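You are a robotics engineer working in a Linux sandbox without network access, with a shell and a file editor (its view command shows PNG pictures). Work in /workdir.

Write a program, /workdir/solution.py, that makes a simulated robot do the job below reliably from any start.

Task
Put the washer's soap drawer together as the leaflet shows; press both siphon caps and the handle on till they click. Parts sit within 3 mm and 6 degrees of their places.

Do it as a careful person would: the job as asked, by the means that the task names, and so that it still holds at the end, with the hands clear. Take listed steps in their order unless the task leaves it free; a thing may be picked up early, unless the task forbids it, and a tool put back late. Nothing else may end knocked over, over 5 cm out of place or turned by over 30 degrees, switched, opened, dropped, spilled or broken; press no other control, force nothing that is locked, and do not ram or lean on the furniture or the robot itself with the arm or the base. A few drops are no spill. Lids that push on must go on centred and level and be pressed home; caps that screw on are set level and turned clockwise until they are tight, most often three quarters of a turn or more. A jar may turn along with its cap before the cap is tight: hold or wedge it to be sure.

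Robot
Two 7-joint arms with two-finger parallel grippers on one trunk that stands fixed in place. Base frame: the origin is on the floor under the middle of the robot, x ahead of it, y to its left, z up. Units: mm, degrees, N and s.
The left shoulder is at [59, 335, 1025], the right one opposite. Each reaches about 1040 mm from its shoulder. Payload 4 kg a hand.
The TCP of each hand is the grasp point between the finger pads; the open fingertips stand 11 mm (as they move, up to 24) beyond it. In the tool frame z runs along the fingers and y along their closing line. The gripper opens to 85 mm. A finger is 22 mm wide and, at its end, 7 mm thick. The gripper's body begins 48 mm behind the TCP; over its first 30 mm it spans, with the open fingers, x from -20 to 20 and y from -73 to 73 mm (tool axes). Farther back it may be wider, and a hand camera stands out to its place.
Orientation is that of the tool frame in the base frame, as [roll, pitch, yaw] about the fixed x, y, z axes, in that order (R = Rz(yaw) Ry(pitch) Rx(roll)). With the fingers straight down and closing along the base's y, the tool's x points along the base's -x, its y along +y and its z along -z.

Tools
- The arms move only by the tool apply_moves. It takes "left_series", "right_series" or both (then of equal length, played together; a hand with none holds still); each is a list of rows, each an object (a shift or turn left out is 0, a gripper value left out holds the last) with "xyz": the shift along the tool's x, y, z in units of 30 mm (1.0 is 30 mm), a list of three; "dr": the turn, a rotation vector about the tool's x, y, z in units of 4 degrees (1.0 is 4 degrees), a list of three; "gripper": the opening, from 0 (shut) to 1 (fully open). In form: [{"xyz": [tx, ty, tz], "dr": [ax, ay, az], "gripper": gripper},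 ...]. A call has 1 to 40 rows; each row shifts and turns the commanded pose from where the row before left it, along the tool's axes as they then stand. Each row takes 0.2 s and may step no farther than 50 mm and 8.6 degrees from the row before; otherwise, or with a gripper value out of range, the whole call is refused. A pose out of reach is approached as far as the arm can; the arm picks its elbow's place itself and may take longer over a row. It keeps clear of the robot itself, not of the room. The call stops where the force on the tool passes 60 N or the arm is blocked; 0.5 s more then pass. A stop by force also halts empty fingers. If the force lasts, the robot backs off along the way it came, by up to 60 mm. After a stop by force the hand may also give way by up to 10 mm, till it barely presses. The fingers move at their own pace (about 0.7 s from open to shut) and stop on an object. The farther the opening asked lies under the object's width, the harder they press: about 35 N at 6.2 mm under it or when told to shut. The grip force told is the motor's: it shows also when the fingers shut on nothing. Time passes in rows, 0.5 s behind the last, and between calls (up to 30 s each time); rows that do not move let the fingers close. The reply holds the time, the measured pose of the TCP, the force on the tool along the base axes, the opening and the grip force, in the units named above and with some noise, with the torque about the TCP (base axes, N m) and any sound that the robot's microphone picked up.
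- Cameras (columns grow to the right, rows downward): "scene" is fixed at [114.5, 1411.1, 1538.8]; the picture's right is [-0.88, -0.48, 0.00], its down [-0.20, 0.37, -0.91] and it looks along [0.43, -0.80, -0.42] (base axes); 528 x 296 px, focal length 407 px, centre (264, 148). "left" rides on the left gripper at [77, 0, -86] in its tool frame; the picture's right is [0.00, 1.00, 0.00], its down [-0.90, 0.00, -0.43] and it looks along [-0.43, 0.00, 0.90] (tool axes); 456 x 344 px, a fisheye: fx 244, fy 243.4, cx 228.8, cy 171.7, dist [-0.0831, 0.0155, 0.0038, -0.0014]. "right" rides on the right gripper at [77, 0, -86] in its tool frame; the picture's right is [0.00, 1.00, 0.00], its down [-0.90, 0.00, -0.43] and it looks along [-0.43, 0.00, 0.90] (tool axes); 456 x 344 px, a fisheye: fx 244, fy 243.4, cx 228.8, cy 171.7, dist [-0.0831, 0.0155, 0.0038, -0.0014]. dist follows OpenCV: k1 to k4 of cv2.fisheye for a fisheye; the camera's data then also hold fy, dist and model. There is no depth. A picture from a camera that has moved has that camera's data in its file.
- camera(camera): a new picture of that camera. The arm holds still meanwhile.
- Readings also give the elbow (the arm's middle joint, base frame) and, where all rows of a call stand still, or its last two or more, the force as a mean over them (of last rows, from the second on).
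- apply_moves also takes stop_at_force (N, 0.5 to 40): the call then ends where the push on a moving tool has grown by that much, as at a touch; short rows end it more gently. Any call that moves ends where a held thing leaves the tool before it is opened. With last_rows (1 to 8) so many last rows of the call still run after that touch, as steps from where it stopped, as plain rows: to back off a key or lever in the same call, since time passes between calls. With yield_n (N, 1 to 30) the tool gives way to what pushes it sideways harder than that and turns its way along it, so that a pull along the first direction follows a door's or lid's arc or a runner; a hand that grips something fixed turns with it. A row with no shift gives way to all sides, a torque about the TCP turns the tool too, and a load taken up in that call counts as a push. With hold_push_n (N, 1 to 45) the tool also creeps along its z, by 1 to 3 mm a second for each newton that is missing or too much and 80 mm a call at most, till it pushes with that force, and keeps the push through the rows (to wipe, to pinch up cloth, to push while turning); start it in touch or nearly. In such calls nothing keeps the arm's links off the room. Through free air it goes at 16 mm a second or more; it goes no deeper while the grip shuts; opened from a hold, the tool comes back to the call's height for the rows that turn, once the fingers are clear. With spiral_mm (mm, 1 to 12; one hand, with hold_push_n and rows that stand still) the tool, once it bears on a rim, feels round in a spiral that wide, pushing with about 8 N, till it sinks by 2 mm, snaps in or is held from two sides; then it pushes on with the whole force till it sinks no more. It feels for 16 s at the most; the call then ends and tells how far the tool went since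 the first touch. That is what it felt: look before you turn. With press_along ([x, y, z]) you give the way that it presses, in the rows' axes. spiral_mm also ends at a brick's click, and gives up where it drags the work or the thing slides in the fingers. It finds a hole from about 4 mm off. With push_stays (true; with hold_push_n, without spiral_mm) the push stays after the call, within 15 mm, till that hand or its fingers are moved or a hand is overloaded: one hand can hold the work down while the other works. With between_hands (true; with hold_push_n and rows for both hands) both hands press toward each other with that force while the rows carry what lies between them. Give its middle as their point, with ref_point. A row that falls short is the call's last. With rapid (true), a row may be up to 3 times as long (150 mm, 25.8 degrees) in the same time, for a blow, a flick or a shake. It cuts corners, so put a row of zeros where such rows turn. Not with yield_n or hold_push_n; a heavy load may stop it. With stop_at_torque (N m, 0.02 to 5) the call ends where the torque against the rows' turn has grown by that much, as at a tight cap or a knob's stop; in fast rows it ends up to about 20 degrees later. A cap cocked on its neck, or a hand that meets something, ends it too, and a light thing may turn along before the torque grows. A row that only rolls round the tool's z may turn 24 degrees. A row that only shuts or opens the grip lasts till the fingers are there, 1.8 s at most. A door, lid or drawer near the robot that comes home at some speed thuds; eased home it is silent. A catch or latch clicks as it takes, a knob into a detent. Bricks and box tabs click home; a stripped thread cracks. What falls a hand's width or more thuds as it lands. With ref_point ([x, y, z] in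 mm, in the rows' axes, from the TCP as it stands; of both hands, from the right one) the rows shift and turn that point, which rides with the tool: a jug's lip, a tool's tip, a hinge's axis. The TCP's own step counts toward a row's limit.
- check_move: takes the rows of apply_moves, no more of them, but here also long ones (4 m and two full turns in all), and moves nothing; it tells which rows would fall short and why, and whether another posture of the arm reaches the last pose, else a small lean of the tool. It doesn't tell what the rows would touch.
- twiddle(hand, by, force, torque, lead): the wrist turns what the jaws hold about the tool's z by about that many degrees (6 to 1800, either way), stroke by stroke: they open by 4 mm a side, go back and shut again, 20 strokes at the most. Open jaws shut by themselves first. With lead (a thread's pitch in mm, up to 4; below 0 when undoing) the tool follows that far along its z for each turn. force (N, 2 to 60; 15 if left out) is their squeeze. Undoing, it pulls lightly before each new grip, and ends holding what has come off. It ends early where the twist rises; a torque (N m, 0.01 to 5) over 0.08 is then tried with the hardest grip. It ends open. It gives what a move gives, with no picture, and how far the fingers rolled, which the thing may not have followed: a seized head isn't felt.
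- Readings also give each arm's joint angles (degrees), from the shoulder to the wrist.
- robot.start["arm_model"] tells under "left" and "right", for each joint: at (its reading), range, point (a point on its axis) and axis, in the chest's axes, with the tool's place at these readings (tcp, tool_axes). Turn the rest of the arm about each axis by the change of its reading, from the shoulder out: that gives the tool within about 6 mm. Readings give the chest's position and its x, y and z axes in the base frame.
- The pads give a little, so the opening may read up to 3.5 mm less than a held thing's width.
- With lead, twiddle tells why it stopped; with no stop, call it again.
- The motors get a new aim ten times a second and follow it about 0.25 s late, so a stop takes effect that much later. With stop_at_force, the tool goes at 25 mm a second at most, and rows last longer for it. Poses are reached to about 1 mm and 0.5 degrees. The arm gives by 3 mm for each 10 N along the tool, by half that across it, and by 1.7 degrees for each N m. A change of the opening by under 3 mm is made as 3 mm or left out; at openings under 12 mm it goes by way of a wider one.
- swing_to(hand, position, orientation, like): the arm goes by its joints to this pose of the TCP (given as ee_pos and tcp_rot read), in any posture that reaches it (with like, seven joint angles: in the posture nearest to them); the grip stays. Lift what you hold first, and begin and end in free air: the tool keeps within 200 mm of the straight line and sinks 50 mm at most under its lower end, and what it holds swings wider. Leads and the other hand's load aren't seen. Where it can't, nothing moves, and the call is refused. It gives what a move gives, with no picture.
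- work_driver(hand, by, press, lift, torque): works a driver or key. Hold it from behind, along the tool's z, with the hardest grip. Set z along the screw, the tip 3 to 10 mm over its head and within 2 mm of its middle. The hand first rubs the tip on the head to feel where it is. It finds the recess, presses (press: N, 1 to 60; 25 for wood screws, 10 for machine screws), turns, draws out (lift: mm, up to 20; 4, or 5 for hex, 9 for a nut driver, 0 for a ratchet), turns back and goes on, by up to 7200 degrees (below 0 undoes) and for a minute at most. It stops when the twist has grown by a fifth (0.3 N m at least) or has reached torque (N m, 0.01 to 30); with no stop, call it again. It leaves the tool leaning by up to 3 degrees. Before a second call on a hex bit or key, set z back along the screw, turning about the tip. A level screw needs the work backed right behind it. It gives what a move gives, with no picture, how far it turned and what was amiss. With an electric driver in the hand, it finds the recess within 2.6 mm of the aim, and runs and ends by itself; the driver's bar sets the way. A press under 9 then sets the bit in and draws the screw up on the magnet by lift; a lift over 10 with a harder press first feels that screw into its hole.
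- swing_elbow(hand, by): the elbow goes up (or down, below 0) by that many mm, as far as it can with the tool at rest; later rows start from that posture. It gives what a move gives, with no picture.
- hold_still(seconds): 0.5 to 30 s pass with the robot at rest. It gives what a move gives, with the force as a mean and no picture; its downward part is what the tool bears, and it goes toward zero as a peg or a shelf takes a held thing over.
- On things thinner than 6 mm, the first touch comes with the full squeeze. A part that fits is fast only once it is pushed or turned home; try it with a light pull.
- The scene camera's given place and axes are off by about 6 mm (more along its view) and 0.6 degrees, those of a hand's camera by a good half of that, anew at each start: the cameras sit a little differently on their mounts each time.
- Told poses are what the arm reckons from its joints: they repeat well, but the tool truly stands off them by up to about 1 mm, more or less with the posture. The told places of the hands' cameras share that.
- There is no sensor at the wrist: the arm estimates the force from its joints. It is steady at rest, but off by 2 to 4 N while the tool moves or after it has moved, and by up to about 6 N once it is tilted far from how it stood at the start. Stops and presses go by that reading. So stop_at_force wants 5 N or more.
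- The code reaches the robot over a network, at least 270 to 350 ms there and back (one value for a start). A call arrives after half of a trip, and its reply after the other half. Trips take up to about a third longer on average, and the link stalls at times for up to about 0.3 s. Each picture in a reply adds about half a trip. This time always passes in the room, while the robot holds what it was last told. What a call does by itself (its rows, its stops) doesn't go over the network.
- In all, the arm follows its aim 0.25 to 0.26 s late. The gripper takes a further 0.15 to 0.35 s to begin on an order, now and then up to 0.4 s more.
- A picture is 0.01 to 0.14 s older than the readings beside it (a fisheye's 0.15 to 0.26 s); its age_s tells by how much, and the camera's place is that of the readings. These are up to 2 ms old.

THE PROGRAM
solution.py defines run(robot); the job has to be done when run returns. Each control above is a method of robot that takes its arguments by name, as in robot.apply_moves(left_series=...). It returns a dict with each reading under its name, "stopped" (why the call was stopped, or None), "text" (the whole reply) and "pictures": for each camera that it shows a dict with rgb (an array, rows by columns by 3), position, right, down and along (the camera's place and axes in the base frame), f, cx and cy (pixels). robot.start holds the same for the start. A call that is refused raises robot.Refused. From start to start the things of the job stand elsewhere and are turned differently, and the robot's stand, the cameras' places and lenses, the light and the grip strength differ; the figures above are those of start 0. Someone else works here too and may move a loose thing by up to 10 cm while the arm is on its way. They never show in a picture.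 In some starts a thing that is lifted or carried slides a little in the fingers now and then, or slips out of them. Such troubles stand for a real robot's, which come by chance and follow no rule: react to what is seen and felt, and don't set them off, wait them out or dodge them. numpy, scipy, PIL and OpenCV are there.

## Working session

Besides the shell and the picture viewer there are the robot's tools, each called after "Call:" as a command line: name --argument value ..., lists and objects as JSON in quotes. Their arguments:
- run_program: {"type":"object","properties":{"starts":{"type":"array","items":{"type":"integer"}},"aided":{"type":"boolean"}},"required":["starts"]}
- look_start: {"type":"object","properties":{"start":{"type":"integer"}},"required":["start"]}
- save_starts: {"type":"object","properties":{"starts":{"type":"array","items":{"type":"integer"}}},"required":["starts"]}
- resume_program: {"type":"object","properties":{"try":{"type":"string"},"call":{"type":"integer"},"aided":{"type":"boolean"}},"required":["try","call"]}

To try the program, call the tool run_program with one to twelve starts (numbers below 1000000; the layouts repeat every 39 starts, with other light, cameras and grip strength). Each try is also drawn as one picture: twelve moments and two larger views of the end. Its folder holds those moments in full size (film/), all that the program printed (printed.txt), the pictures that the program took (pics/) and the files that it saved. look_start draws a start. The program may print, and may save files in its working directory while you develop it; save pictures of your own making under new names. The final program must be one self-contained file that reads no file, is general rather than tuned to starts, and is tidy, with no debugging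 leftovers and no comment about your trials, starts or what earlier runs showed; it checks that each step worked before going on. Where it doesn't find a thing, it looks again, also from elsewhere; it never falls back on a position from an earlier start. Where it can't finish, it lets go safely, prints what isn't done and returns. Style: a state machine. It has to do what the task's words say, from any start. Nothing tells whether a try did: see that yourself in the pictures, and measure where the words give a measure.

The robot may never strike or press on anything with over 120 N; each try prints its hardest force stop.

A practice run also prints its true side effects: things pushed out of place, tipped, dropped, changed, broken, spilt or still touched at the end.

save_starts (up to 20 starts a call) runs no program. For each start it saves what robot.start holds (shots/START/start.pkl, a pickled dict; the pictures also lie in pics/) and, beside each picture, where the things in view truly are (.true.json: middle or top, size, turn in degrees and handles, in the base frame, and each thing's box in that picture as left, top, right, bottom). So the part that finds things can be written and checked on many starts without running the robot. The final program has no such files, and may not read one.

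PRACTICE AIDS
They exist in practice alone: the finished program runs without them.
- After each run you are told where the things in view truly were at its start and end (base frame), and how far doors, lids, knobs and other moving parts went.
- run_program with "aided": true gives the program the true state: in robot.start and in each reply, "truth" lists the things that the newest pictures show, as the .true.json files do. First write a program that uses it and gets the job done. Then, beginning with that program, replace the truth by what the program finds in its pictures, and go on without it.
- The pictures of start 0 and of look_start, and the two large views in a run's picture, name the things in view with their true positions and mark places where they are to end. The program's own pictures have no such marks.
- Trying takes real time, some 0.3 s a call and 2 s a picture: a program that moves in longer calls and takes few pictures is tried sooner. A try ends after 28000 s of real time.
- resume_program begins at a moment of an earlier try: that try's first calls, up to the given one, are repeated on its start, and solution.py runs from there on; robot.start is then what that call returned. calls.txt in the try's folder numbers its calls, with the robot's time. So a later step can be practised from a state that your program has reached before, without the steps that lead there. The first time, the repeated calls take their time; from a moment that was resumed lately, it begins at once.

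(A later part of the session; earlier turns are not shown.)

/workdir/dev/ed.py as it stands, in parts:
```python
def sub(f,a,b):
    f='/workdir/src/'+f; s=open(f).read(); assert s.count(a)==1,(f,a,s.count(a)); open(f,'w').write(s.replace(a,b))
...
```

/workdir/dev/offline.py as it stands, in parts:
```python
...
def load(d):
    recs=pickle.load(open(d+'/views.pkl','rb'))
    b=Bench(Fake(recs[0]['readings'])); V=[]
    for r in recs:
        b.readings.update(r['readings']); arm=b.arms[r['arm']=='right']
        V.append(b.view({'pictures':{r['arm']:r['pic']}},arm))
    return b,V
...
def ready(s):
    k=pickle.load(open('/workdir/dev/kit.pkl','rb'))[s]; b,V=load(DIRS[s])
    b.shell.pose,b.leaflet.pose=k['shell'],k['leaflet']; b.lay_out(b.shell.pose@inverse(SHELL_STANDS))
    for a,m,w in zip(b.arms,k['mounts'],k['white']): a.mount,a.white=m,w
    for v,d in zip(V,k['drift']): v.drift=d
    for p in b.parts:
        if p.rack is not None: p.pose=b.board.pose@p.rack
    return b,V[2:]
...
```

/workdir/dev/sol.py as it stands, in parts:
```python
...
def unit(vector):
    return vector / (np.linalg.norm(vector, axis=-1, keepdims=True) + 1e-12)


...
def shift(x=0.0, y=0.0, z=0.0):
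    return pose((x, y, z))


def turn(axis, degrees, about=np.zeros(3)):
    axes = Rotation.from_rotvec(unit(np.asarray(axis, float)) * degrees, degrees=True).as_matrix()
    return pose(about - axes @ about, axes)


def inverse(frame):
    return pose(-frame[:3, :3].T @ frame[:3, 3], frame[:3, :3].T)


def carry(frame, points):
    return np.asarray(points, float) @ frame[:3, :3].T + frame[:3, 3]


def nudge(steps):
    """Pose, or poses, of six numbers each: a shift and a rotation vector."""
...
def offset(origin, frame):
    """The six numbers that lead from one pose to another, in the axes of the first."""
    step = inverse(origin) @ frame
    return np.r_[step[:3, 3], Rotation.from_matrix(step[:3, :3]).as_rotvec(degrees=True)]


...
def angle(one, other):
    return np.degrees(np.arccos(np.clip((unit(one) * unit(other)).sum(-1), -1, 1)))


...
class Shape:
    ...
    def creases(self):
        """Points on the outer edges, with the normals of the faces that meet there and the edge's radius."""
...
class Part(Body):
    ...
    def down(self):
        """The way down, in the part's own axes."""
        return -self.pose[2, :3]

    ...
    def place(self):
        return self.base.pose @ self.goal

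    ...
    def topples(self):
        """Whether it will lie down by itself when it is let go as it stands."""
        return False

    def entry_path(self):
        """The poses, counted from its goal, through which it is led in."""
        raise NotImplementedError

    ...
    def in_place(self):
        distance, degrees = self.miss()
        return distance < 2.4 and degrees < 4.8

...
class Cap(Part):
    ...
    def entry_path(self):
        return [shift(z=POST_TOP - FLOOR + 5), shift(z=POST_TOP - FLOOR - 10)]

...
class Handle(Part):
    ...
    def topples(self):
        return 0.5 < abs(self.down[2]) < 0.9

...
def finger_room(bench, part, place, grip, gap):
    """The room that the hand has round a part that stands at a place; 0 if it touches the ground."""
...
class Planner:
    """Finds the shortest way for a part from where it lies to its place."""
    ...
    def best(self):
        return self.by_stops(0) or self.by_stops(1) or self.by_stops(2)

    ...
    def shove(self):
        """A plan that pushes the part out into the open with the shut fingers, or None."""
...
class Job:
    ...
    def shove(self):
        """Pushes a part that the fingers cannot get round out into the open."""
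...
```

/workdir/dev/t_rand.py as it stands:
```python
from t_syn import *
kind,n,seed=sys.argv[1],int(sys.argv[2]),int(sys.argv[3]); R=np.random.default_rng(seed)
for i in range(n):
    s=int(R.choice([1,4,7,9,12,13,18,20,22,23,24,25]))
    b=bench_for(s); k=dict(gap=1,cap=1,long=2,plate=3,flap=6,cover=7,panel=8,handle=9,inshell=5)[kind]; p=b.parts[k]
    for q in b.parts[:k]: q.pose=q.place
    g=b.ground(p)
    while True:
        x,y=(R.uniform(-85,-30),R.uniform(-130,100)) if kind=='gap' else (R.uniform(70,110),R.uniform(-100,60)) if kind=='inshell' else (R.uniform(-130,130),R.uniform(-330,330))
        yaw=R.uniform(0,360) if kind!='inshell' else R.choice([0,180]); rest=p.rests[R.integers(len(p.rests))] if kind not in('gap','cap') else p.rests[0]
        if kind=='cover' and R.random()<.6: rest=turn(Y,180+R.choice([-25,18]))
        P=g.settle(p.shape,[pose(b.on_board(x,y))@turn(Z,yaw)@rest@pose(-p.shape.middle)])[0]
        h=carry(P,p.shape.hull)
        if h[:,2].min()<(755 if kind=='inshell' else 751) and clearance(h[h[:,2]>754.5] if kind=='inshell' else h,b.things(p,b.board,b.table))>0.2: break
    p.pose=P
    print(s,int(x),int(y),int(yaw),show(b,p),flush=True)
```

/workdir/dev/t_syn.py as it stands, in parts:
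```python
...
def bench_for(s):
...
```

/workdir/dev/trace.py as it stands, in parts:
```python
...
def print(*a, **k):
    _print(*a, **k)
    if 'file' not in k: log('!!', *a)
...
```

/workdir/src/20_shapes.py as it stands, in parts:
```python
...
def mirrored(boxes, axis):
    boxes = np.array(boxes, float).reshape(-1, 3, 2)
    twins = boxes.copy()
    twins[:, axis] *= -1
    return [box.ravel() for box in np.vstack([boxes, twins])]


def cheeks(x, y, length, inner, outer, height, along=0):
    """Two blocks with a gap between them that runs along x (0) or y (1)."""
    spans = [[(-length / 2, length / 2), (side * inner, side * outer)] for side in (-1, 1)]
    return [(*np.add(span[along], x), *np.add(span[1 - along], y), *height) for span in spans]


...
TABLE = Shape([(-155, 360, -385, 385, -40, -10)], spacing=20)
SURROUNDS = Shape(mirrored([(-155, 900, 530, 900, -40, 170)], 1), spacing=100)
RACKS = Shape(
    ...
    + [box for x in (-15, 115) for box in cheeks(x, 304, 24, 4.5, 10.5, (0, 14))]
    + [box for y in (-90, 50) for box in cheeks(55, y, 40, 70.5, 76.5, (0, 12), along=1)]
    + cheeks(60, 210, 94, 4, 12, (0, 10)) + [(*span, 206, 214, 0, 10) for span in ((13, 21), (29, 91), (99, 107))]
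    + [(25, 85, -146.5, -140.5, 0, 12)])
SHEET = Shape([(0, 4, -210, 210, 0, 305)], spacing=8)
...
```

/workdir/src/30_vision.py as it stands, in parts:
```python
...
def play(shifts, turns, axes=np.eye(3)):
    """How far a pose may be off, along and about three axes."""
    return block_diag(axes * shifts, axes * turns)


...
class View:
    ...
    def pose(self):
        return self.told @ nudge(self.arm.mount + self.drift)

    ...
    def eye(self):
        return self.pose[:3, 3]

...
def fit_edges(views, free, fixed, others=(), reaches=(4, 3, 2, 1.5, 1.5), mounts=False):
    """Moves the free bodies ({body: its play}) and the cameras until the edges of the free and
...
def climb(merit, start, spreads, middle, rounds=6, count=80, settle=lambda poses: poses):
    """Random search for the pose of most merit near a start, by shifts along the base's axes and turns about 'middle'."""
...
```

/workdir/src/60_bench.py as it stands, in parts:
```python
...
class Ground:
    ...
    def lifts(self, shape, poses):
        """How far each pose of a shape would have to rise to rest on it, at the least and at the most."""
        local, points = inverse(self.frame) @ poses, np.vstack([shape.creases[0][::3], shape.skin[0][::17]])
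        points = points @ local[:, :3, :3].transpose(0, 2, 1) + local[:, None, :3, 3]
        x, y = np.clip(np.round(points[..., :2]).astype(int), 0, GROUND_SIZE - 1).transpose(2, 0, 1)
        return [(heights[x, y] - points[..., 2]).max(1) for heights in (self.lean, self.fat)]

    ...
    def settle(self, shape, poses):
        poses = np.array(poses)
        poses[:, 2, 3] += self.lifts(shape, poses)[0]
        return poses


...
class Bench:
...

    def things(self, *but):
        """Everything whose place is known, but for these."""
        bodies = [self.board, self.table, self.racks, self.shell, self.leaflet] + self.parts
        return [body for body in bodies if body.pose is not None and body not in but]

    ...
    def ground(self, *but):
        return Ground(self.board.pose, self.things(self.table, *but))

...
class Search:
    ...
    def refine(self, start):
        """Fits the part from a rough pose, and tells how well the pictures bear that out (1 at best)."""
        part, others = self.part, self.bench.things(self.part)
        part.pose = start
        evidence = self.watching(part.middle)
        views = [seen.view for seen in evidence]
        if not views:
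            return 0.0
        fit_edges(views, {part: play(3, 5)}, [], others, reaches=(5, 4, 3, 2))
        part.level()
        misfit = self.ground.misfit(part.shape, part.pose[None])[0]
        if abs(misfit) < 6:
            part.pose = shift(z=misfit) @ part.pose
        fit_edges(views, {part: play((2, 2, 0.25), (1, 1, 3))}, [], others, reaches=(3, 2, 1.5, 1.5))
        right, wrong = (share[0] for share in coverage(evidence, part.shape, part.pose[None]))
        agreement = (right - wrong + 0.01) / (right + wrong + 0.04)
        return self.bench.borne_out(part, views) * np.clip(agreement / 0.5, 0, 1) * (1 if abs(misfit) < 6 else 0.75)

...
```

View /workdir/tmp/a.png

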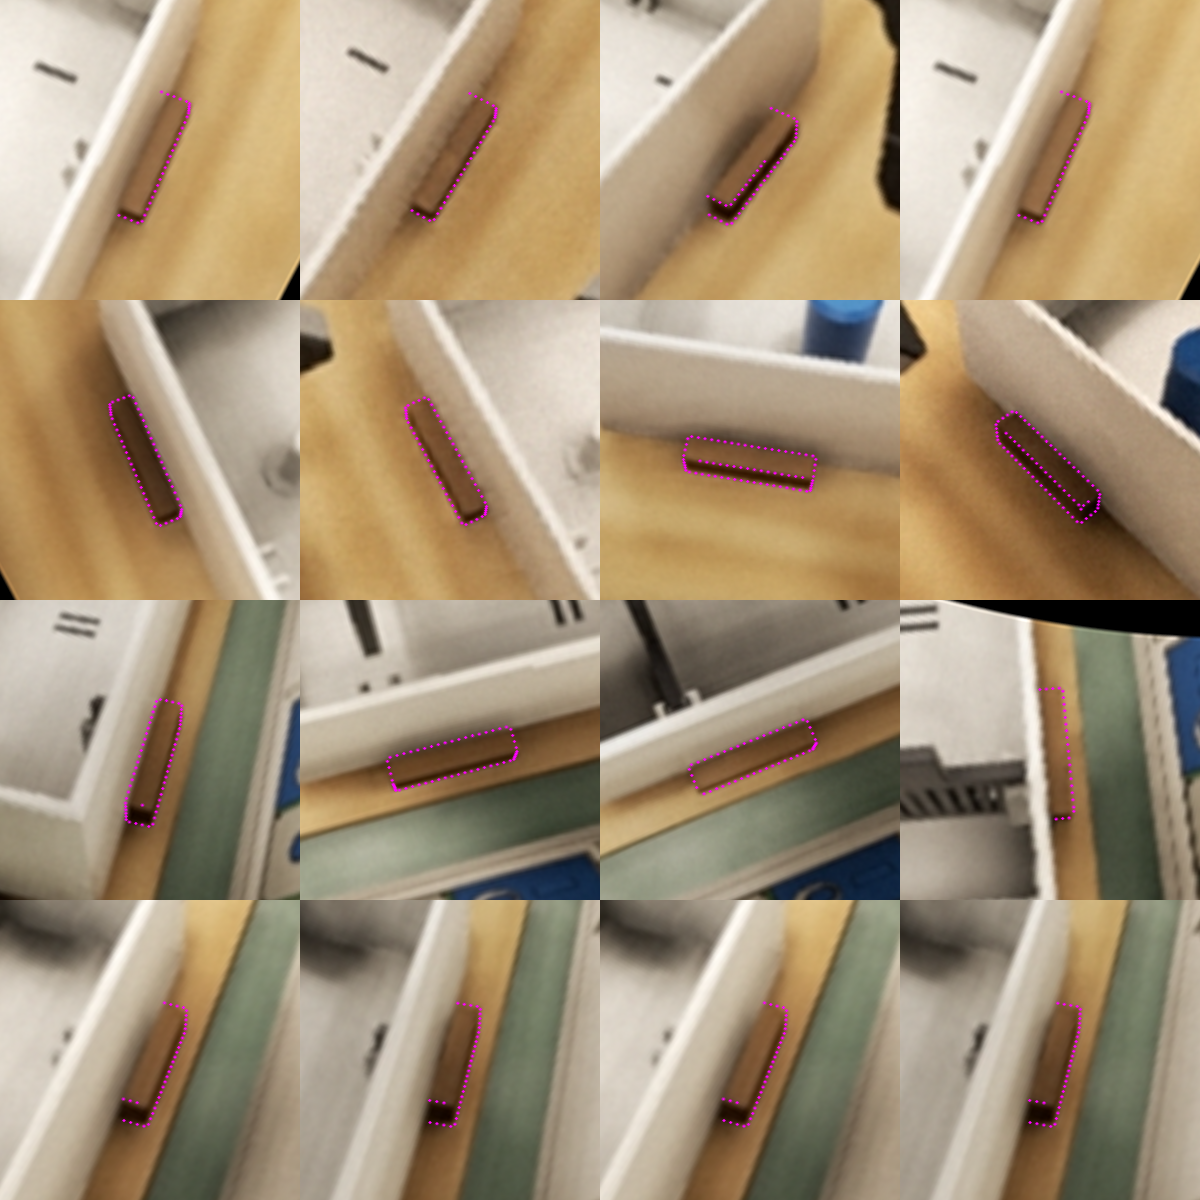

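```bash
cd /workdir/dev; export OMP_NUM_THREADS=1 OPENBLAS_NUM_THREADS=1; cat t_syn.py; cat > /tmp/e.py <<'EOF'
import sys; sys.path.insert(0,'/workdir/dev')
from ed import *
S='20_shapes.py'
sub(S,"cheeks(55, y, 40, 70.5, 76.5,","cheeks(55, y, 40, 71, 79,")
sub(S,"(25, 85, -146.5, -140.5, 0, 12)","(15, 95, -151, -143, 0, 12)")
sub(S,"mirrored([(-155, 900, 530, 900, -40, 170)], 1)","mirrored([(-155, 900, 530, 900, -40, 170), (260, 900, 370, 530, -40, 140)], 1)")
sub('60_bench.py','''        if not views:
            return 0.0
        fit_edges(views, {part: play(3, 5)}''','''        if not views or not self.bench.over_table(part.middle):
            return 0.0
        fit_edges(views, {part: play(3, 5)}''')
sub('60_bench.py','''    def things(self, *but):''','''    def over_table(self, point):
        local = carry(inverse(self.table.pose), point)[:2]
        return np.all((TABLE.low[:2] < local) & (local < TABLE.high[:2]))

    def things(self, *but):''')
EOF
python3 /tmp/e.py
sed -i "s/else (R.uniform(-130,130),R.uniform(-330,330))/else (R.uniform(-60,130),R.uniform(-300,-150)) if kind in ('flap','plate') else (R.uniform(-130,130),R.uniform(-330,330))/" t_rand.py
(timeout 550 python3 t_rand.py flap 25 1 > ../tmp/r1 &  timeout 550 python3 t_rand.py plate 25 2 > ../tmp/r2; wait); cut -c1-150 ../tmp/r1 ../tmp/r2
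```

```text
"""synthetic planner test on true layouts"""
from offline import *
def bench_for(s):
    T=truth(s); b=Bench(Fake(pickle.load(open(f'/workdir/shots/{s}/start.pkl','rb'))))
    c=[t for t in T if 'board' in t['name']][0]['centre']; b.lay_out(shift(c[0],c[1],750)); b.shell.pose=b.board.pose@SHELL_STANDS
    ly=([t['centre'][1] for t in T if 'leaflet' in t['name']]+[c[1]])[0]; b.leaflet.pose=b.board.pose@shift(y=ly-c[1])@LEAFLET_STANDS
    caps=[t for t in T if 'cap' in t['name']]
    for p in b.parts:
        if p.rack is not None: p.pose=b.board.pose@p.rack
        t=caps.pop(0) if isinstance(p,Cap) else [t for t in T if p.name in t['name']][0]
        p.t=t
        if isinstance(p,Cap): p.pose=pose(t['centre'])@turn(Z,t['yaw']+90)@turn(X,-90)@pose(-p.shape.middle)
        if isinstance(p,Cover): p.pose=pose(t['centre'])@turn(Z,t['yaw'])@pose(-p.shape.middle)
        if isinstance(p,Handle): p.pose=pose(t['centre'])@turn(Z,t['yaw'])@turn(X,-90)@pose(-p.shape.middle)
    return b
def show(b,p,n=4):
    out=[]
    for k in range(n):
        t0=time.time(); pl=Planner(b,p).best()
        if pl is None: out.append(f'NO PLAN {time.time()-t0:.0f}s'); break
        t=p.pose@pl.grip.hold; u=pl.place@pl.grip.hold
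        out.append(f"{pl.arm.name[0]} w{pl.grip.width:.0f} t{angle(t[:3,2],-Z):.0f}/{angle(u[:3,2],-Z):.0f} s{pl.arm.slack([t,u]).min():.0f} r{finger_room(b,p,p.pose,pl.grip,pl.gap):.0f} {time.time()-t0:.0f}s"+(f" pass t{angle((pl.place@pl.onward.grip.hold)[:3,2],-Z):.0f}" if pl.onward else ''))
        p.pose=pl.place
        if pl.final or p.topples() or pl.onward: break
    return ' > '.join(out)
if __name__=='__main__':
  for s in [int(a) for a in sys.argv[1:]]:
    b=bench_for(s); out=[]
    for p in b.parts:
        if isinstance(p,Cap): out.append(f"[{carry(inverse(b.board.pose),p.middle).round()[:2]} {p.t['yaw']}]")
        r=show(b,p)
        if isinstance(p,(Cap,Handle)) or 'NO' in r or '>' in r or 'pass' in r: out.append(p.name[-5:]+': '+r)
        p.pose=p.place
    print(s,' | '.join(out),flush=True)
13 46 -241 284 r w63 t0/34 s22 r6 2s pass t60
20 -47 -155 232 l w68 t0/0 s22 r8 4s > l w63 t0/46 s12 r8 1s pass t46
25 37 -254 62 r w48 t8/42 s31 r8 1s pass t54
13 17 -255 293 r w48 t8/49 s13 r7 1s pass t46
13 41 -245 317 r w48 t8/39 s22 r8 1s pass t56
7 -42 -163 271 r w63 t8/33 s27 r8 0s pass t51
7 43 -225 74 r w63 t0/50 s29 r8 0s pass t45
13 31 -246 195 r w63 t8/40 s14 r6 1s pass t59
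4 119 -179 102 r w68 t8/8 s23 r1 4s > r w48 t8/39 s26 r8 1s pass t56
7 38 -262 102 r w63 t0/50 s28 r7 1s pass t45
24 -52 -184 86 r w63 t8/24 s21 r8 1s pass t59
9 37 -244 46 r w48 t8/50 s31 r8 1s pass t46
13 -57 -254 270 r w63 t8/28 s23 r8 1s pass t60
23 46 -252 353 r w63 t0/38 s27 r8 0s pass t53
20 -56 -158 54 l w48 t8/8 s26 r8 6s > l w63 t0/37 s22 r8 1s pass t63
22 27 -247 269 r w63 t8/56 s27 r8 1s pass t50
25 -53 -158 270 l w63 t0/46 s16 r6 2s pass t45
4 -59 -268 104 r w63 t8/24 s21 r8 1s pass t59
1 -57 -165 12 r w48 t8/60 s7 r8 2s pass t37
9 36 -252 224 r w48 t8/39 s23 r8 1s pass t55
18 126 -253 266 r w63 t0/38 s12 r8 1s pass t55
25 -35 -169 145 r w63 t0/37 s21 r8 0s pass t59
22 48 -241 181 r w63 t8/52 s20 r8 1s pass t34
23 -52 -166 295 r w48 t8/39 s22 r8 1s pass t56
1 26 -242 135 r w48 t8/39 s21 r8 1s pass t56
24 -59 -163 241 l w63 t8/38 s19 r5 3s pass t46
13 -57 -181 262 r w63 t8/54 s23 r8 1s pass t31
18 -57 -166 344 l w63 t0/33 s26 r8 1s pass t68
7 -39 -169 148 r w63 t0/59 s21 r8 0s pass t31
23 -57 -163 85 r w63 t8/39 s23 r8 1s pass t44
7 22 -246 71 NO PLAN 5s
25 -56 -159 355 l w63 t0/43 s20 r8 1s pass t48
25 -54 -161 6 l w63 t8/38 s19 r3 4s pass t46
25 -56 -262 170 r w63 t8/41 s21 r8 1s pass t63
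12 121 -239 2 r w63 t0/34 s23 r8 1s pass t63
7 -59 -254 338 r w63 t8/40 s21 r8 1s pass t58
22 -39 -156 259 l w63 t8/51 s17 r8 1s pass t48
24 -49 -247 59 l w48 t8/8 s20 r8 6s > r w63 t8/40 s13 r8 1s pass t58
7 117 -250 207 r w63 t0/51 s24 r8 1s pass t39
12 24 -250 296 l w48 t0/0 s23 r2 7s > r w63 t8/45 s21 r8 1s pass t55
1 43 -254 353 r w63 t0/38 s37 r8 1s pass t53
9 36 -251 48 NO PLAN 5s
4 -56 -169 41 NO PLAN 6s
1 55 -247 294 NO PLAN 4s
12 -48 -167 70 l w63 t0/26 s18 r8 1s pass t66
18 128 -246 346 r w63 t0/42 s17 r8 1s pass t49
18 -57 -172 189 l w63 t8/53 s30 r8 1s pass t40
13 44 -247 310 NO PLAN 4s
7 124 -244 299 r w63 t8/24 s31 r4 2s pass t58
4 43 -241 56 r w48 t8/8 s24 r1 4s > r w63 t8/24 s21 r8 1s pass t58
```

```bash
cd /workdir/dev; export OMP_NUM_THREADS=1 OPENBLAS_NUM_THREADS=1; cat > t_drop.py <<'EOF'
"""plans for parts that came to rest at random spots along their way"""
from t_syn import *
k,n,seed=int(sys.argv[1]),int(sys.argv[2]),int(sys.argv[3]); R=np.random.default_rng(seed); only=[int(a) for a in sys.argv[4:]]
def show(b,p,n=5):
    out=[]
    for _ in range(n):
        t0=time.time(); b.unrest=0; pl=Planner(b,p).best(); tag=''
        if pl is None: pl=Planner(b,p).shove(); tag='shove '
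        if pl is None: b.unrest=2; pl=Planner(b,p).best() or Planner(b,p).shove(); tag='DARING '
        if pl is None: out.append(f'NO PLAN'); break
        t=p.pose@pl.grip.hold; u=pl.place@pl.grip.hold
        out.append(f"{tag}{pl.arm.name[0]} w{pl.grip.width:.0f} t{angle(t[:3,2],-Z):.0f}/{angle(u[:3,2],-Z):.0f} r{finger_room(b,p,p.pose,pl.grip,pl.gap):.1f} {time.time()-t0:.0f}s"+(" pass" if pl.onward else ''))
        p.pose=pl.place
        if pl.final or p.topples() or pl.onward: break
    return ' > '.join(out)
for i in range(n):
    s=int(R.choice([1,4,7,9,12,13,18,20,22,23,24,25]))
    b=bench_for(s); p=b.parts[k]
    for q in b.parts[:k]: q.pose=q.place; q.fitted=True
    g=b.ground(p); share=R.uniform(0,1)
    spot=p.middle*(1-share)+carry(p.place,p.shape.middle)*share+R.normal(size=3)*22
    P=pose(spot)@turn(Z,R.normal()*25+180*R.integers(2)+(90 if k==2 else 0)+(R.uniform(0,360) if k in (0,1,7,9) else 0))@turn(X,R.choice([-1,1])*R.uniform(40,100)+(90 if k==7 else 0))@pose(-p.shape.middle)
    P=g.settle(p.shape,[P])[0]
    if only and i not in only: continue
    low=lambda Q:-(Q@np.r_[p.shape.middle,1])[:,2]
    for sp in (3,3,2,1): P=climb(low,P,(sp*.7,sp*.7,0,sp*3,sp*3,sp*1.5),p.shape.middle,5,120,partial(g.settle,p.shape))
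    P=shift(z=g.lifts(p.shape,P[None])[0][0]*0)@P
    p.pose=P; m=carry(inverse(b.board.pose),p.middle)
    print(i,s,m.round(),p.down.round(1),show(b,p),flush=True)
EOF
(timeout 570 python3 t_drop.py 6 30 1 > ../tmp/r1 &  timeout 570 python3 t_drop.py 3 30 2 > ../tmp/r2; wait); cut -c1-170 ../tmp/r1 ../tmp/r2
```

```text
0 13 [ 96. -21.   6.] [0. 1. 0.] l w68 t0/0 r3.6 9s > r w48 t8/44 r8.0 0s pass
1 23 [  98. -121.   35.] [ 0.1 -0.8 -0.6] NO PLAN
2 4 [  75. -267.    7.] [-0.1  1.   0.1] r w48 t6/39 r8.0 0s pass
3 9 [ 34. -27.  41.] [-0.5  0.8 -0.3] NO PLAN
4 13 [  62. -257.    2.] [-0.  1.  0.] r w63 t0/34 r8.0 1s pass
5 1 [  92. -143.   10.] [-0.2  1.   0.1] NO PLAN
6 18 [  91. -145.   12.] [-0.2 -1.  -0.1] r w63 t14/38 r7.5 2s pass
7 23 [ 77. -21.   6.] [ 0. -1.  0.] NO PLAN
8 20 [  89. -321.    7.] [-0.   1.  -0.3] r w63 t9/54 r8.0 1s pass
9 7 [ 52. -35.  26.] [-0.6  0.8  0. ] NO PLAN
10 24 [  81. -118.   10.] [0.1 1.  0.1] r w68 t6/8 r1.8 8s > r w48 t8/44 r8.0 0s pass
11 7 [  58. -202.    8.] [-0.2  1.   0. ] r w48 t3/39 r8.0 0s pass
12 1 [  89. -238.    9.] [ 0.  -1.  -0.2] r w63 t5/45 r8.0 0s pass
13 4 [  55. -164.   10.] [-0.1 -1.   0.2] NO PLAN
14 9 [  68. -162.   10.] [-0.   1.  -0.2] r w63 t14/39 r8.0 0s pass
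15 1 [109. -50.   6.] [ 0. -1.  0.] r w48 t0/0 r1.2 3s > r w48 t8/43 r8.0 0s pass
16 7 [ 58. -83.  11.] [-0.1  1.  -0.1] NO PLAN
17 4 [  66. -217.    8.] [ 0.2 -1.  -0. ] r w48 t2/50 r4.8 1s pass
18 22 [  79. -121.   34.] [-0.5  0.8 -0.4] NO PLAN
19 13 [  85. -238.    9.] [ 0.  -1.  -0.2] r w63 t12/65 r8.0 1s pass
20 4 [  75. -190.    7.] [ 0.1 -1.   0.1] r w63 t7/40 r8.0 1s pass
21 7 [  35. -177.    8.] [0.  1.  0.2] r w63 t11/39 r8.0 1s pass
22 22 [ 126. -225.    4.] [-0.2 -1.   0. ] r w63 t12/50 r8.0 1s pass
23 12 [  94. -175.    9.] [-0.2 -1.   0.1] r w63 t13/48 r8.0 1s pass
24 22 [ 91. -31.   6.] [0. 1. 0.] shove r w0 t30/30 r1.2 14s > shove r w0 t15/15 r1.2 14s > shove l w0 t0/0 r1.2 14s > shove l w0 t15/15 r1.2 13s > NO PLAN
25 20 [ 57. -91.  13.] [ 0.   1.  -0.2] NO PLAN
26 23 [ 115. -214.    7.] [0.2 1.  0. ] r w48 t6/39 r8.0 0s pass
27 24 [  95. -119.   24.] [ 0.4 -0.9 -0.2] NO PLAN
28 18 [  70. -137.   22.] [ 0.   0.9 -0.5] NO PLAN
29 18 [77.  8.  6.] [0. 1. 0.] shove l w0 t15/15 r1.2 11s > shove r w0 t15/15 r1.2 12s > NO PLAN
0 24 [  51. -198.    8.] [-0.1 -1.  -0.1] NO PLAN
1 7 [  54. -129.   11.] [ 0.  -1.   0.2] r w48 t12/43 r4.5 3s pass
2 7 [ 4.  5. 20.] [-0.3 -0.9  0.3] NO PLAN
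3 18 [  3. -27.  28.] [ 0.4  0.9 -0.3] r w63 t30/42 r2.6 3s pass
4 25 [57. -7.  6.] [-0. -1.  0.] NO PLAN
5 18 [ 20. -21.  32.] [-0.7  0.6  0.4] r w4 t49/65 r4.4 2s pass
6 20 [  77. -141.   10.] [ 0.1 -1.  -0. ] r w48 t2/38 r3.2 4s pass
7 13 [33. -9. 28.] [-0.   0.7 -0.7] NO PLAN
8 25 [  68. -189.    8.] [-0.2  1.   0. ] r w63 t13/54 r3.5 3s pass
9 13 [ 48. -50.  28.] [-0.6 -0.8 -0.1] NO PLAN
10 18 [ 112. -158.    4.] [-0.   1.   0.1] r w48 t7/35 r4.4 5s pass
11 25 [  65. -212.    8.] [ 0.2 -1.   0.1] r w63 t10/38 r4.5 3s pass
12 9 [  82. -219.    9.] [-0.  -1.   0.2] r w63 t12/38 r8.0 1s pass
13 4 [  37. -155.    9.] [-0.1 -1.   0.2] r w68 t9/8 r6.5 8s > r w63 t8/40 r8.0 1s pass
14 22 [ 40. -55.  32.] [ 0.4  0.8 -0.4] NO PLAN
15 22 [ 46. -29.  28.] [-0.5  0.7  0.5] NO PLAN
16 1 [  53. -113.   10.] [ 0.  -1.   0.1] r w48 t9/60 r4.9 4s pass
17 23 [18.  6. 28.] [0.7 0.7 0.1] NO PLAN
18 18 [  74. -174.   11.] [-0.2  1.  -0.1] r w63 t13/34 r6.5 3s pass
19 9 [ -1. -23.  28.] [-0.1 -0.8 -0.6] r w68 t36/0 r5.5 12s > l w63 t0/43 r8.0 1s pass
20 12 [  57. -204.    8.] [0.2 1.  0. ] r w63 t13/36 r5.7 3s pass
21 24 [  70. -212.    8.] [-0.2 -1.   0. ] r w63 t14/40 r8.0 1s pass
22 23 [  94. -149.    8.] [ 0.2  1.  -0. ] r w48 t3/8 r8.0 7s > l w63 t8/38 r5.0 3s pass
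23 4 [ 68. -54.   6.] [ 0.  1. -0.] l w48 t0/0 r1.5 13s > l w63 t0/43 r8.0 1s pass
24 7 [  1. -34.  26.] [-0.8 -0.6  0. ] NO PLAN
25 24 [-14. -56.  10.] [ 0.1 -1.   0.1] r w63 t3/40 r5.6 1s pass
26 7 [-4.  5. 18.] [-0.   0.9 -0.4] NO PLAN
27 13 [ 60. -36.   6.] [-0. -1. -0.] NO PLAN
28 24 [  78. -190.    9.] [ 0.  -1.  -0.2] r w63 t12/32 r6.8 2s pass
29 13 [-12.  57.  13.] [-0.2  1.  -0.1] l w48 t4/8 r1.9 11s > r w63 t8/41 r8.0 1s pass
```

```bash
cd /workdir/dev; export OMP_NUM_THREADS=1 OPENBLAS_NUM_THREADS=1; cat > drop.py <<'EOF'
"""a small rigid-body drop, to get lifelike resting poses for planner tests"""
from t_syn import *
def drop(b,p,P,v,mu=0.5,T=1.2):
    boxes=[]; I=inverse(b.board.pose)
    for body in b.things(p,b.leaflet):
        F=I@body.pose
        if np.abs(np.abs(F[:3,:3]).max(0)-1).max()>0.01: continue
        bx=list(body.shape.boxes)+[np.array([(x-r*.85,x+r*.85),(y-r*.85,y+r*.85),(a,c)]) for x,y,a,c,r in body.shape.rods]
        boxes+=[np.sort(carry(F,q.T).T,axis=1) for q in bx]
    boxes=np.array(boxes); lo,hi=boxes[...,0],boxes[...,1]
    sk,nr=p.shape.skin; w=np.linalg.norm(nr,axis=1); com=(sk*w[:,None]).sum(0)/w.sum(); q=sk-com
    J=(np.eye(3)*(w*(q*q).sum(1)).sum()-(q*w[:,None]).T@q)/w.sum(); Ji=np.linalg.inv(J)
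    pts=np.vstack([p.shape.creases[0],sk[::max(1,len(sk)//250)]])-com
    F=I@P; R=F[:3,:3].copy(); x=carry(F,com); v=np.array(v,float); om=np.zeros(3); dt=2.5e-4; rad=p.shape.size/2+6; calm=0
    for it in range(int(T/dt)):
        if it%10==0:
            W=x+pts@R.T; near=np.flatnonzero(((lo<W.max(0)+5)&(hi>W.min(0)-5)).all(1))
            pi,bi=np.nonzero(((W[:,None]>lo[near]-5)&(W[:,None]<hi[near]+5)).all(2)); l,h,pp=lo[near][bi],hi[near][bi],pts[pi]
            if x[2]<-60: return None
        a=np.array([0,0,-9810.]); tq=np.zeros(3)
        if len(pp):
            r=pp@R.T; W=x+r; D=np.hstack([W-l,h-W]); d=D.min(1); k=np.flatnonzero(d>0)
            if len(k):
                j=D[k].argmin(1); n=np.eye(3)[j%3]*np.where(j<3,-1,1)[:,None]; r=r[k]; u=v+r@np.array([[0,om[2],-om[1]],[-om[2],0,om[0]],[om[1],-om[0],0]]); un=(u*n).sum(1); ut=u-un[:,None]*n
                fn=np.maximum(6e5*d[k]-500*un,0)/max(len(k),1)
                sp=np.linalg.norm(ut,axis=1)+1e-9; f=fn[:,None]*n-ut*(np.minimum(mu*fn/sp,700/len(k)))[:,None]
                a=a+f.sum(0); M=r.T@f; tq=np.array([M[1,2]-M[2,1],M[2,0]-M[0,2],M[0,1]-M[1,0]])
        v=v+a*dt; om=om*(1-1.5*dt)+R@(Ji@(R.T@tq))*dt; x=x+v*dt
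        R=cv2.Rodrigues(om*dt)[0]@R
        calm=calm+1 if v@v<400 and om@om<0.3 else 0
        if calm>500: break
    return b.board.pose@pose(x,R)@pose(-com)
if __name__=='__main__':
    out=[]; n,seed=int(sys.argv[1]),int(sys.argv[2]); R=np.random.default_rng(seed)
    for i in range(n):
      for k in [int(a) for a in sys.argv[3:]]:
        s=int(R.choice([1,4,7,9,12,13,18,20,22,23,24,25])); b=bench_for(s); p=b.parts[k]
        for q in b.parts[:k]: q.pose=q.place; q.fitted=True
        share=R.uniform(0,1); end=p.place@shift(z=6)@p.entry_path()[0]; start=p.pose.copy(); start[2,3]=max(end[2,3],start[2,3])+R.uniform(0,25)
        P=start@nudge(share*offset(start,end)); P=P@nudge(np.r_[R.normal(size=3)*2,R.normal(size=3)*(4,6,4)])
        Q=drop(b,p,P,unit(end[:3,3]-start[:3,3])*R.uniform(0,150))
        out.append((s,k,share,Q))
        if Q is not None: p.pose=Q; print(k,round(share,2),carry(inverse(b.board.pose),p.middle).round(),p.down.round(1),flush=True)
        pickle.dump(out,open(f'/workdir/tmp/drops{seed}.pkl','wb'))
EOF
(timeout 280 python3 drop.py 25 1 3 4 5 6 > ../tmp/r1 &  timeout 280 python3 drop.py 20 2 2 7 8 > ../tmp/r2; wait); wc -l ../tmp/r1 ../tmp/r2; sort ../tmp/r1 | awk 'NR%3==0' | head -40; sort ../tmp/r2 | awk 'NR%2==0' | head -30
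```

```text
 100 ../tmp/r1
  60 ../tmp/r2
 160 total
3 0.11 [  90. -154.   31.] [ 0.   0.5 -0.9]
3 0.14 [  92. -177.   34.] [-0. -0. -1.]
3 0.23 [  41. -179.    9.] [ 0.  -1.   0.2]
3 0.36 [ 70. -89.  34.] [0.9 0.5 0.1]
3 0.46 [  17. -100.   57.] [-0.9  0.  -0.4]
3 0.75 [ 19. -24.  63.] [0.2 0.  1. ]
3 0.92 [ 10. -17.  79.] [-0.7 -0.  -0.7]
3 0.97 [22. 40. 48.] [-0.2  0.9  0.3]
4 0.02 [  -2. -337.    2.] [-0. -1.  0.]
4 0.17 [ -26. -226.   32.] [-0.   0.4 -0.9]
4 0.38 [  17. -165.   26.] [-0.   0.7 -0.7]
4 0.45 [  19. -158.   30.] [ 0.   0.5 -0.9]
4 0.63 [   2. -130.   58.] [-0.  1. -0.]
4 0.64 [ 41. -99.  34.] [ 0.9 -0.4  0.1]
4 0.71 [  23. -106.   67.] [ 0.5  0.7 -0.6]
4 0.83 [  27. -105.   72.] [ 0.5  0.  -0.9]
5 0.11 [  -7. -166.   27.] [-0.   0.6 -0.8]
5 0.26 [  15. -153.   32.] [-0.   0.4 -0.9]
5 0.38 [  25. -208.   10.] [ 0.2 -1.  -0. ]
5 0.64 [  55. -101.   58.] [-0.  1. -0.]
5 0.65 [ 81. -76.  30.] [0.6 0.6 0.5]
5 0.73 [  94. -128.   56.] [ 0.9  0.  -0.4]
5 0.82 [  89. -109.   68.] [ 0.6  0.5 -0.6]
5 0.91 [ 93. -85.  54.] [-0.5 -0.2  0.8]
5 0.96 [  96. -100.   79.] [ 0.3  0.1 -0.9]
6 0.16 [  37. -259.    2.] [-0. -1. -0.]
6 0.22 [  68. -250.    8.] [ 0.1 -1.   0.2]
6 0.24 [  70. -171.   18.] [-0.   0.9 -0.5]
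6 0.39 [  67. -151.   32.] [-0.   0.4 -0.9]
6 0.6 [  71. -188.   11.] [-0.2  1.   0.2]
6 0.76 [ 94. -31.  58.] [-0.4 -0.1  0.9]
6 0.89 [86. 37. 28.] [ 0.5 -0.7  0.5]
6 0.97 [83.  4. 76.] [-0.3 -0.3 -0.9]
2 0.09 [-50. -20.   8.] [ 0. -1.  0.]
2 0.15 [-110.  -14.   14.] [-0.  1.  0.]
2 0.3 [-28. -20.  33.] [ 0.  -0.4 -0.9]
2 0.31 [-26. -18.  33.] [ 0.  -0.4 -0.9]
2 0.36 [-27. -22.  34.] [-0.  -0.3 -1. ]
2 0.47 [-18. -12.  65.] [ 0.3 -0.4 -0.9]
2 0.71 [ 54. -21.  58.] [-0. -1. -0.]
2 0.79 [ 65. -22.  54.] [ 0. -1.  0.]
2 0.83 [ 66. -16.  54.] [-0. -1.  0.]
2 0.92 [ 76. -24.  32.] [ 0.2 -1.  -0. ]
7 0.07 [-96. 173.  13.] [-0.  0. -1.]
7 0.18 [-64. 179.  13.] [-0.  0. -1.]
7 0.38 [-43. 140.  13.] [-0.  0. -1.]
7 0.44 [-33. 134.  13.] [-0.  0. -1.]
7 0.47 [-34. 131.  13.] [-0.  0. -1.]
7 0.56 [-27. 147.  13.] [-0.  0. -1.]
7 0.69 [-11. 180.  13.] [ 0. -0.  1.]
7 0.76 [-6. 86. 66.] [-0.1 -0.2 -1. ]
7 0.8 [-5. 86. 66.] [-0.1 -0.2 -1. ]
7 0.9 [16. 67. 69.] [ 0.  0. -1.]
8 0.08 [ 33. 238.   9.] [-0. -1. -0.]
8 0.11 [ 51. 228.  14.] [-0.1 -1.  -0. ]
8 0.19 [ 44. 218.  17.] [-0. -1.  0.]
8 0.35 [ 32. 182.  13.] [-0.1 -1.   0.1]
8 0.46 [ 49. 159.   8.] [ 0. -1.  0.]
8 0.52 [ 41. 163.   8.] [-0. -1.  0.]
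8 0.83 [ 55. 120.  38.] [ 0.  -0.3 -0.9]
8 0.91 [ 58. 117.  40.] [-0. -0. -1.]
8 0.92 [ 59. 119.  40.] [-0.  -0.1 -1. ]
8 0.99 [ 85. 162.  13.] [ 0.   1.  -0.1]
```

```bash
cd /workdir/dev; export OMP_NUM_THREADS=1 OPENBLAS_NUM_THREADS=1; cat > t_drop.py <<'EOF'
"""plans for parts that were dropped along their way: t_drop.py SEEDS PART/OF [indices]"""
from t_syn import *
def chain(b,p,n=5):
    out=[]
    for _ in range(n):
        t0=time.time()
        for b.unrest,tag in ((0,''),(3,'DARING ')):
            pl=Planner(b,p).best() or Planner(b,p).shove()
            if pl: break
        if pl is None: out.append(f'NO PLAN'); break
        t=p.pose@pl.grip.hold; u=pl.place@pl.grip.hold
        out.append(f"{tag}{pl.arm.name[0]} w{pl.grip.width:.0f} t{angle(t[:3,2],-Z):.0f}/{angle(u[:3,2],-Z):.0f} r{finger_room(b,p,p.pose,pl.grip,pl.gap):.1f} {time.time()-t0:.0f}s"+(" pass" if pl.onward else ''))
        p.pose=pl.place
        if pl.final or p.topples() or pl.onward: break
    else: out.append('NO PLAN (endless)')
    return ' > '.join(out)
def case(seed,i):
    s,k,share,Q=pickle.load(open(f'/workdir/tmp/drops{seed}.pkl','rb'))[i]
    b=bench_for(s); p=b.parts[k]
    for q in b.parts[:k]: q.pose=q.place; q.fitted=True
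    p.pose=Q
    return b,p,k
if __name__=='__main__':
    a,m=map(int,sys.argv[2].split('/')); only=[int(x) for x in sys.argv[3:]]
    for seed in sys.argv[1].split(','):
        D=pickle.load(open(f'/workdir/tmp/drops{seed}.pkl','rb'))
        for j,i in enumerate(only or range(len(D))):
            if (j+(0 if only else j//4))%m!=a: continue
            b,p,k=case(seed,i)
            if p.pose is None: print(seed,i,k,'OFF'); continue
            print(seed,i,k,carry(inverse(b.board.pose),p.middle).round(),p.down.round(1),'in place' if p.in_place() else chain(b,p),flush=True)
EOF
(timeout 575 python3 t_drop.py 1,2 0/2 > ../tmp/r1 &  timeout 575 python3 t_drop.py 1,2 1/2 > ../tmp/r2; wait); cat ../tmp/r1 ../tmp/r2 | wc -l;  grep -h "NO PLAN\|OFF" ../tmp/r1 ../tmp/r2 | sort -k3,3n | cut -c1-140
```

```text
160
2 21 2 [-27. -22.  34.] [-0.  -0.3 -1. ] NO PLAN
2 24 2 [-50. -20.   8.] [ 0. -1.  0.] r w0 t0/0 r8.0 10s > l w0 t0/0 r8.0 9s > r w0 t0/0 r8.0 8s > l w0 t0/0 r8.0 10s > r w0 t0/0 r8.0 10s >
2 27 2 [-61. -18.   9.] [-0.  -1.   0.1] r w0 t0/0 r8.0 8s > l w0 t0/0 r4.2 8s > r w0 t0/0 r8.0 8s > l w0 t0/0 r4.2 7s > r w0 t0/0 r8.0 7s >
2 3 2 [-46. -19.  24.] [ 0.  -0.9 -0.5] NO PLAN
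2 42 2 [-50. -15.   8.] [ 0. -1.  0.] NO PLAN
1 68 3 [ 79. -85.  32.] [0.7 0.6 0.3] r w0 t0/0 r1.2 3s > r w0 t15/15 r8.0 2s > r w0 t0/0 r1.2 4s > r w0 t15/15 r8.0 3s > r w0 t0/0 r1.2 3s 
1 21 4 [   7. -171.   18.] [ 0.   0.9 -0.5] l w0 t0/0 r8.0 7s > r w0 t0/0 r8.0 7s > l w0 t0/0 r8.0 5s > r w0 t0/0 r8.0 7s > l w0 t0/0 r8.0 6
1 37 4 [ -26. -226.   32.] [-0.   0.4 -0.9] NO PLAN
1 42 5 [ 81. -76.  30.] [0.6 0.6 0.5] r w0 t0/0 r1.2 3s > r w0 t15/15 r8.0 3s > r w0 t0/0 r1.2 3s > r w0 t15/15 r8.0 3s > r w0 t0/0 r1.2 4s 
1 71 6 [86. 37. 28.] [ 0.5 -0.7  0.5] l w0 t0/0 r1.2 8s > NO PLAN
1 87 6 [96.  5. 57.] [-0.2  1.   0.2] NO PLAN
2 17 8 [ 40. 159.  17.] [ 0.   1.  -0.2] r w0 t0/0 r8.0 5s > l w0 t0/0 r5.2 6s > l w0 t0/0 r4.4 5s > l w0 t0/0 r5.2 4s > l w0 t0/0 r4.4 4s >
2 23 8 [ 85. 162.  13.] [ 0.   1.  -0.1] NO PLAN
2 56 8 [ 48. 152.   8.] [ 0. -1.  0.] NO PLAN
```

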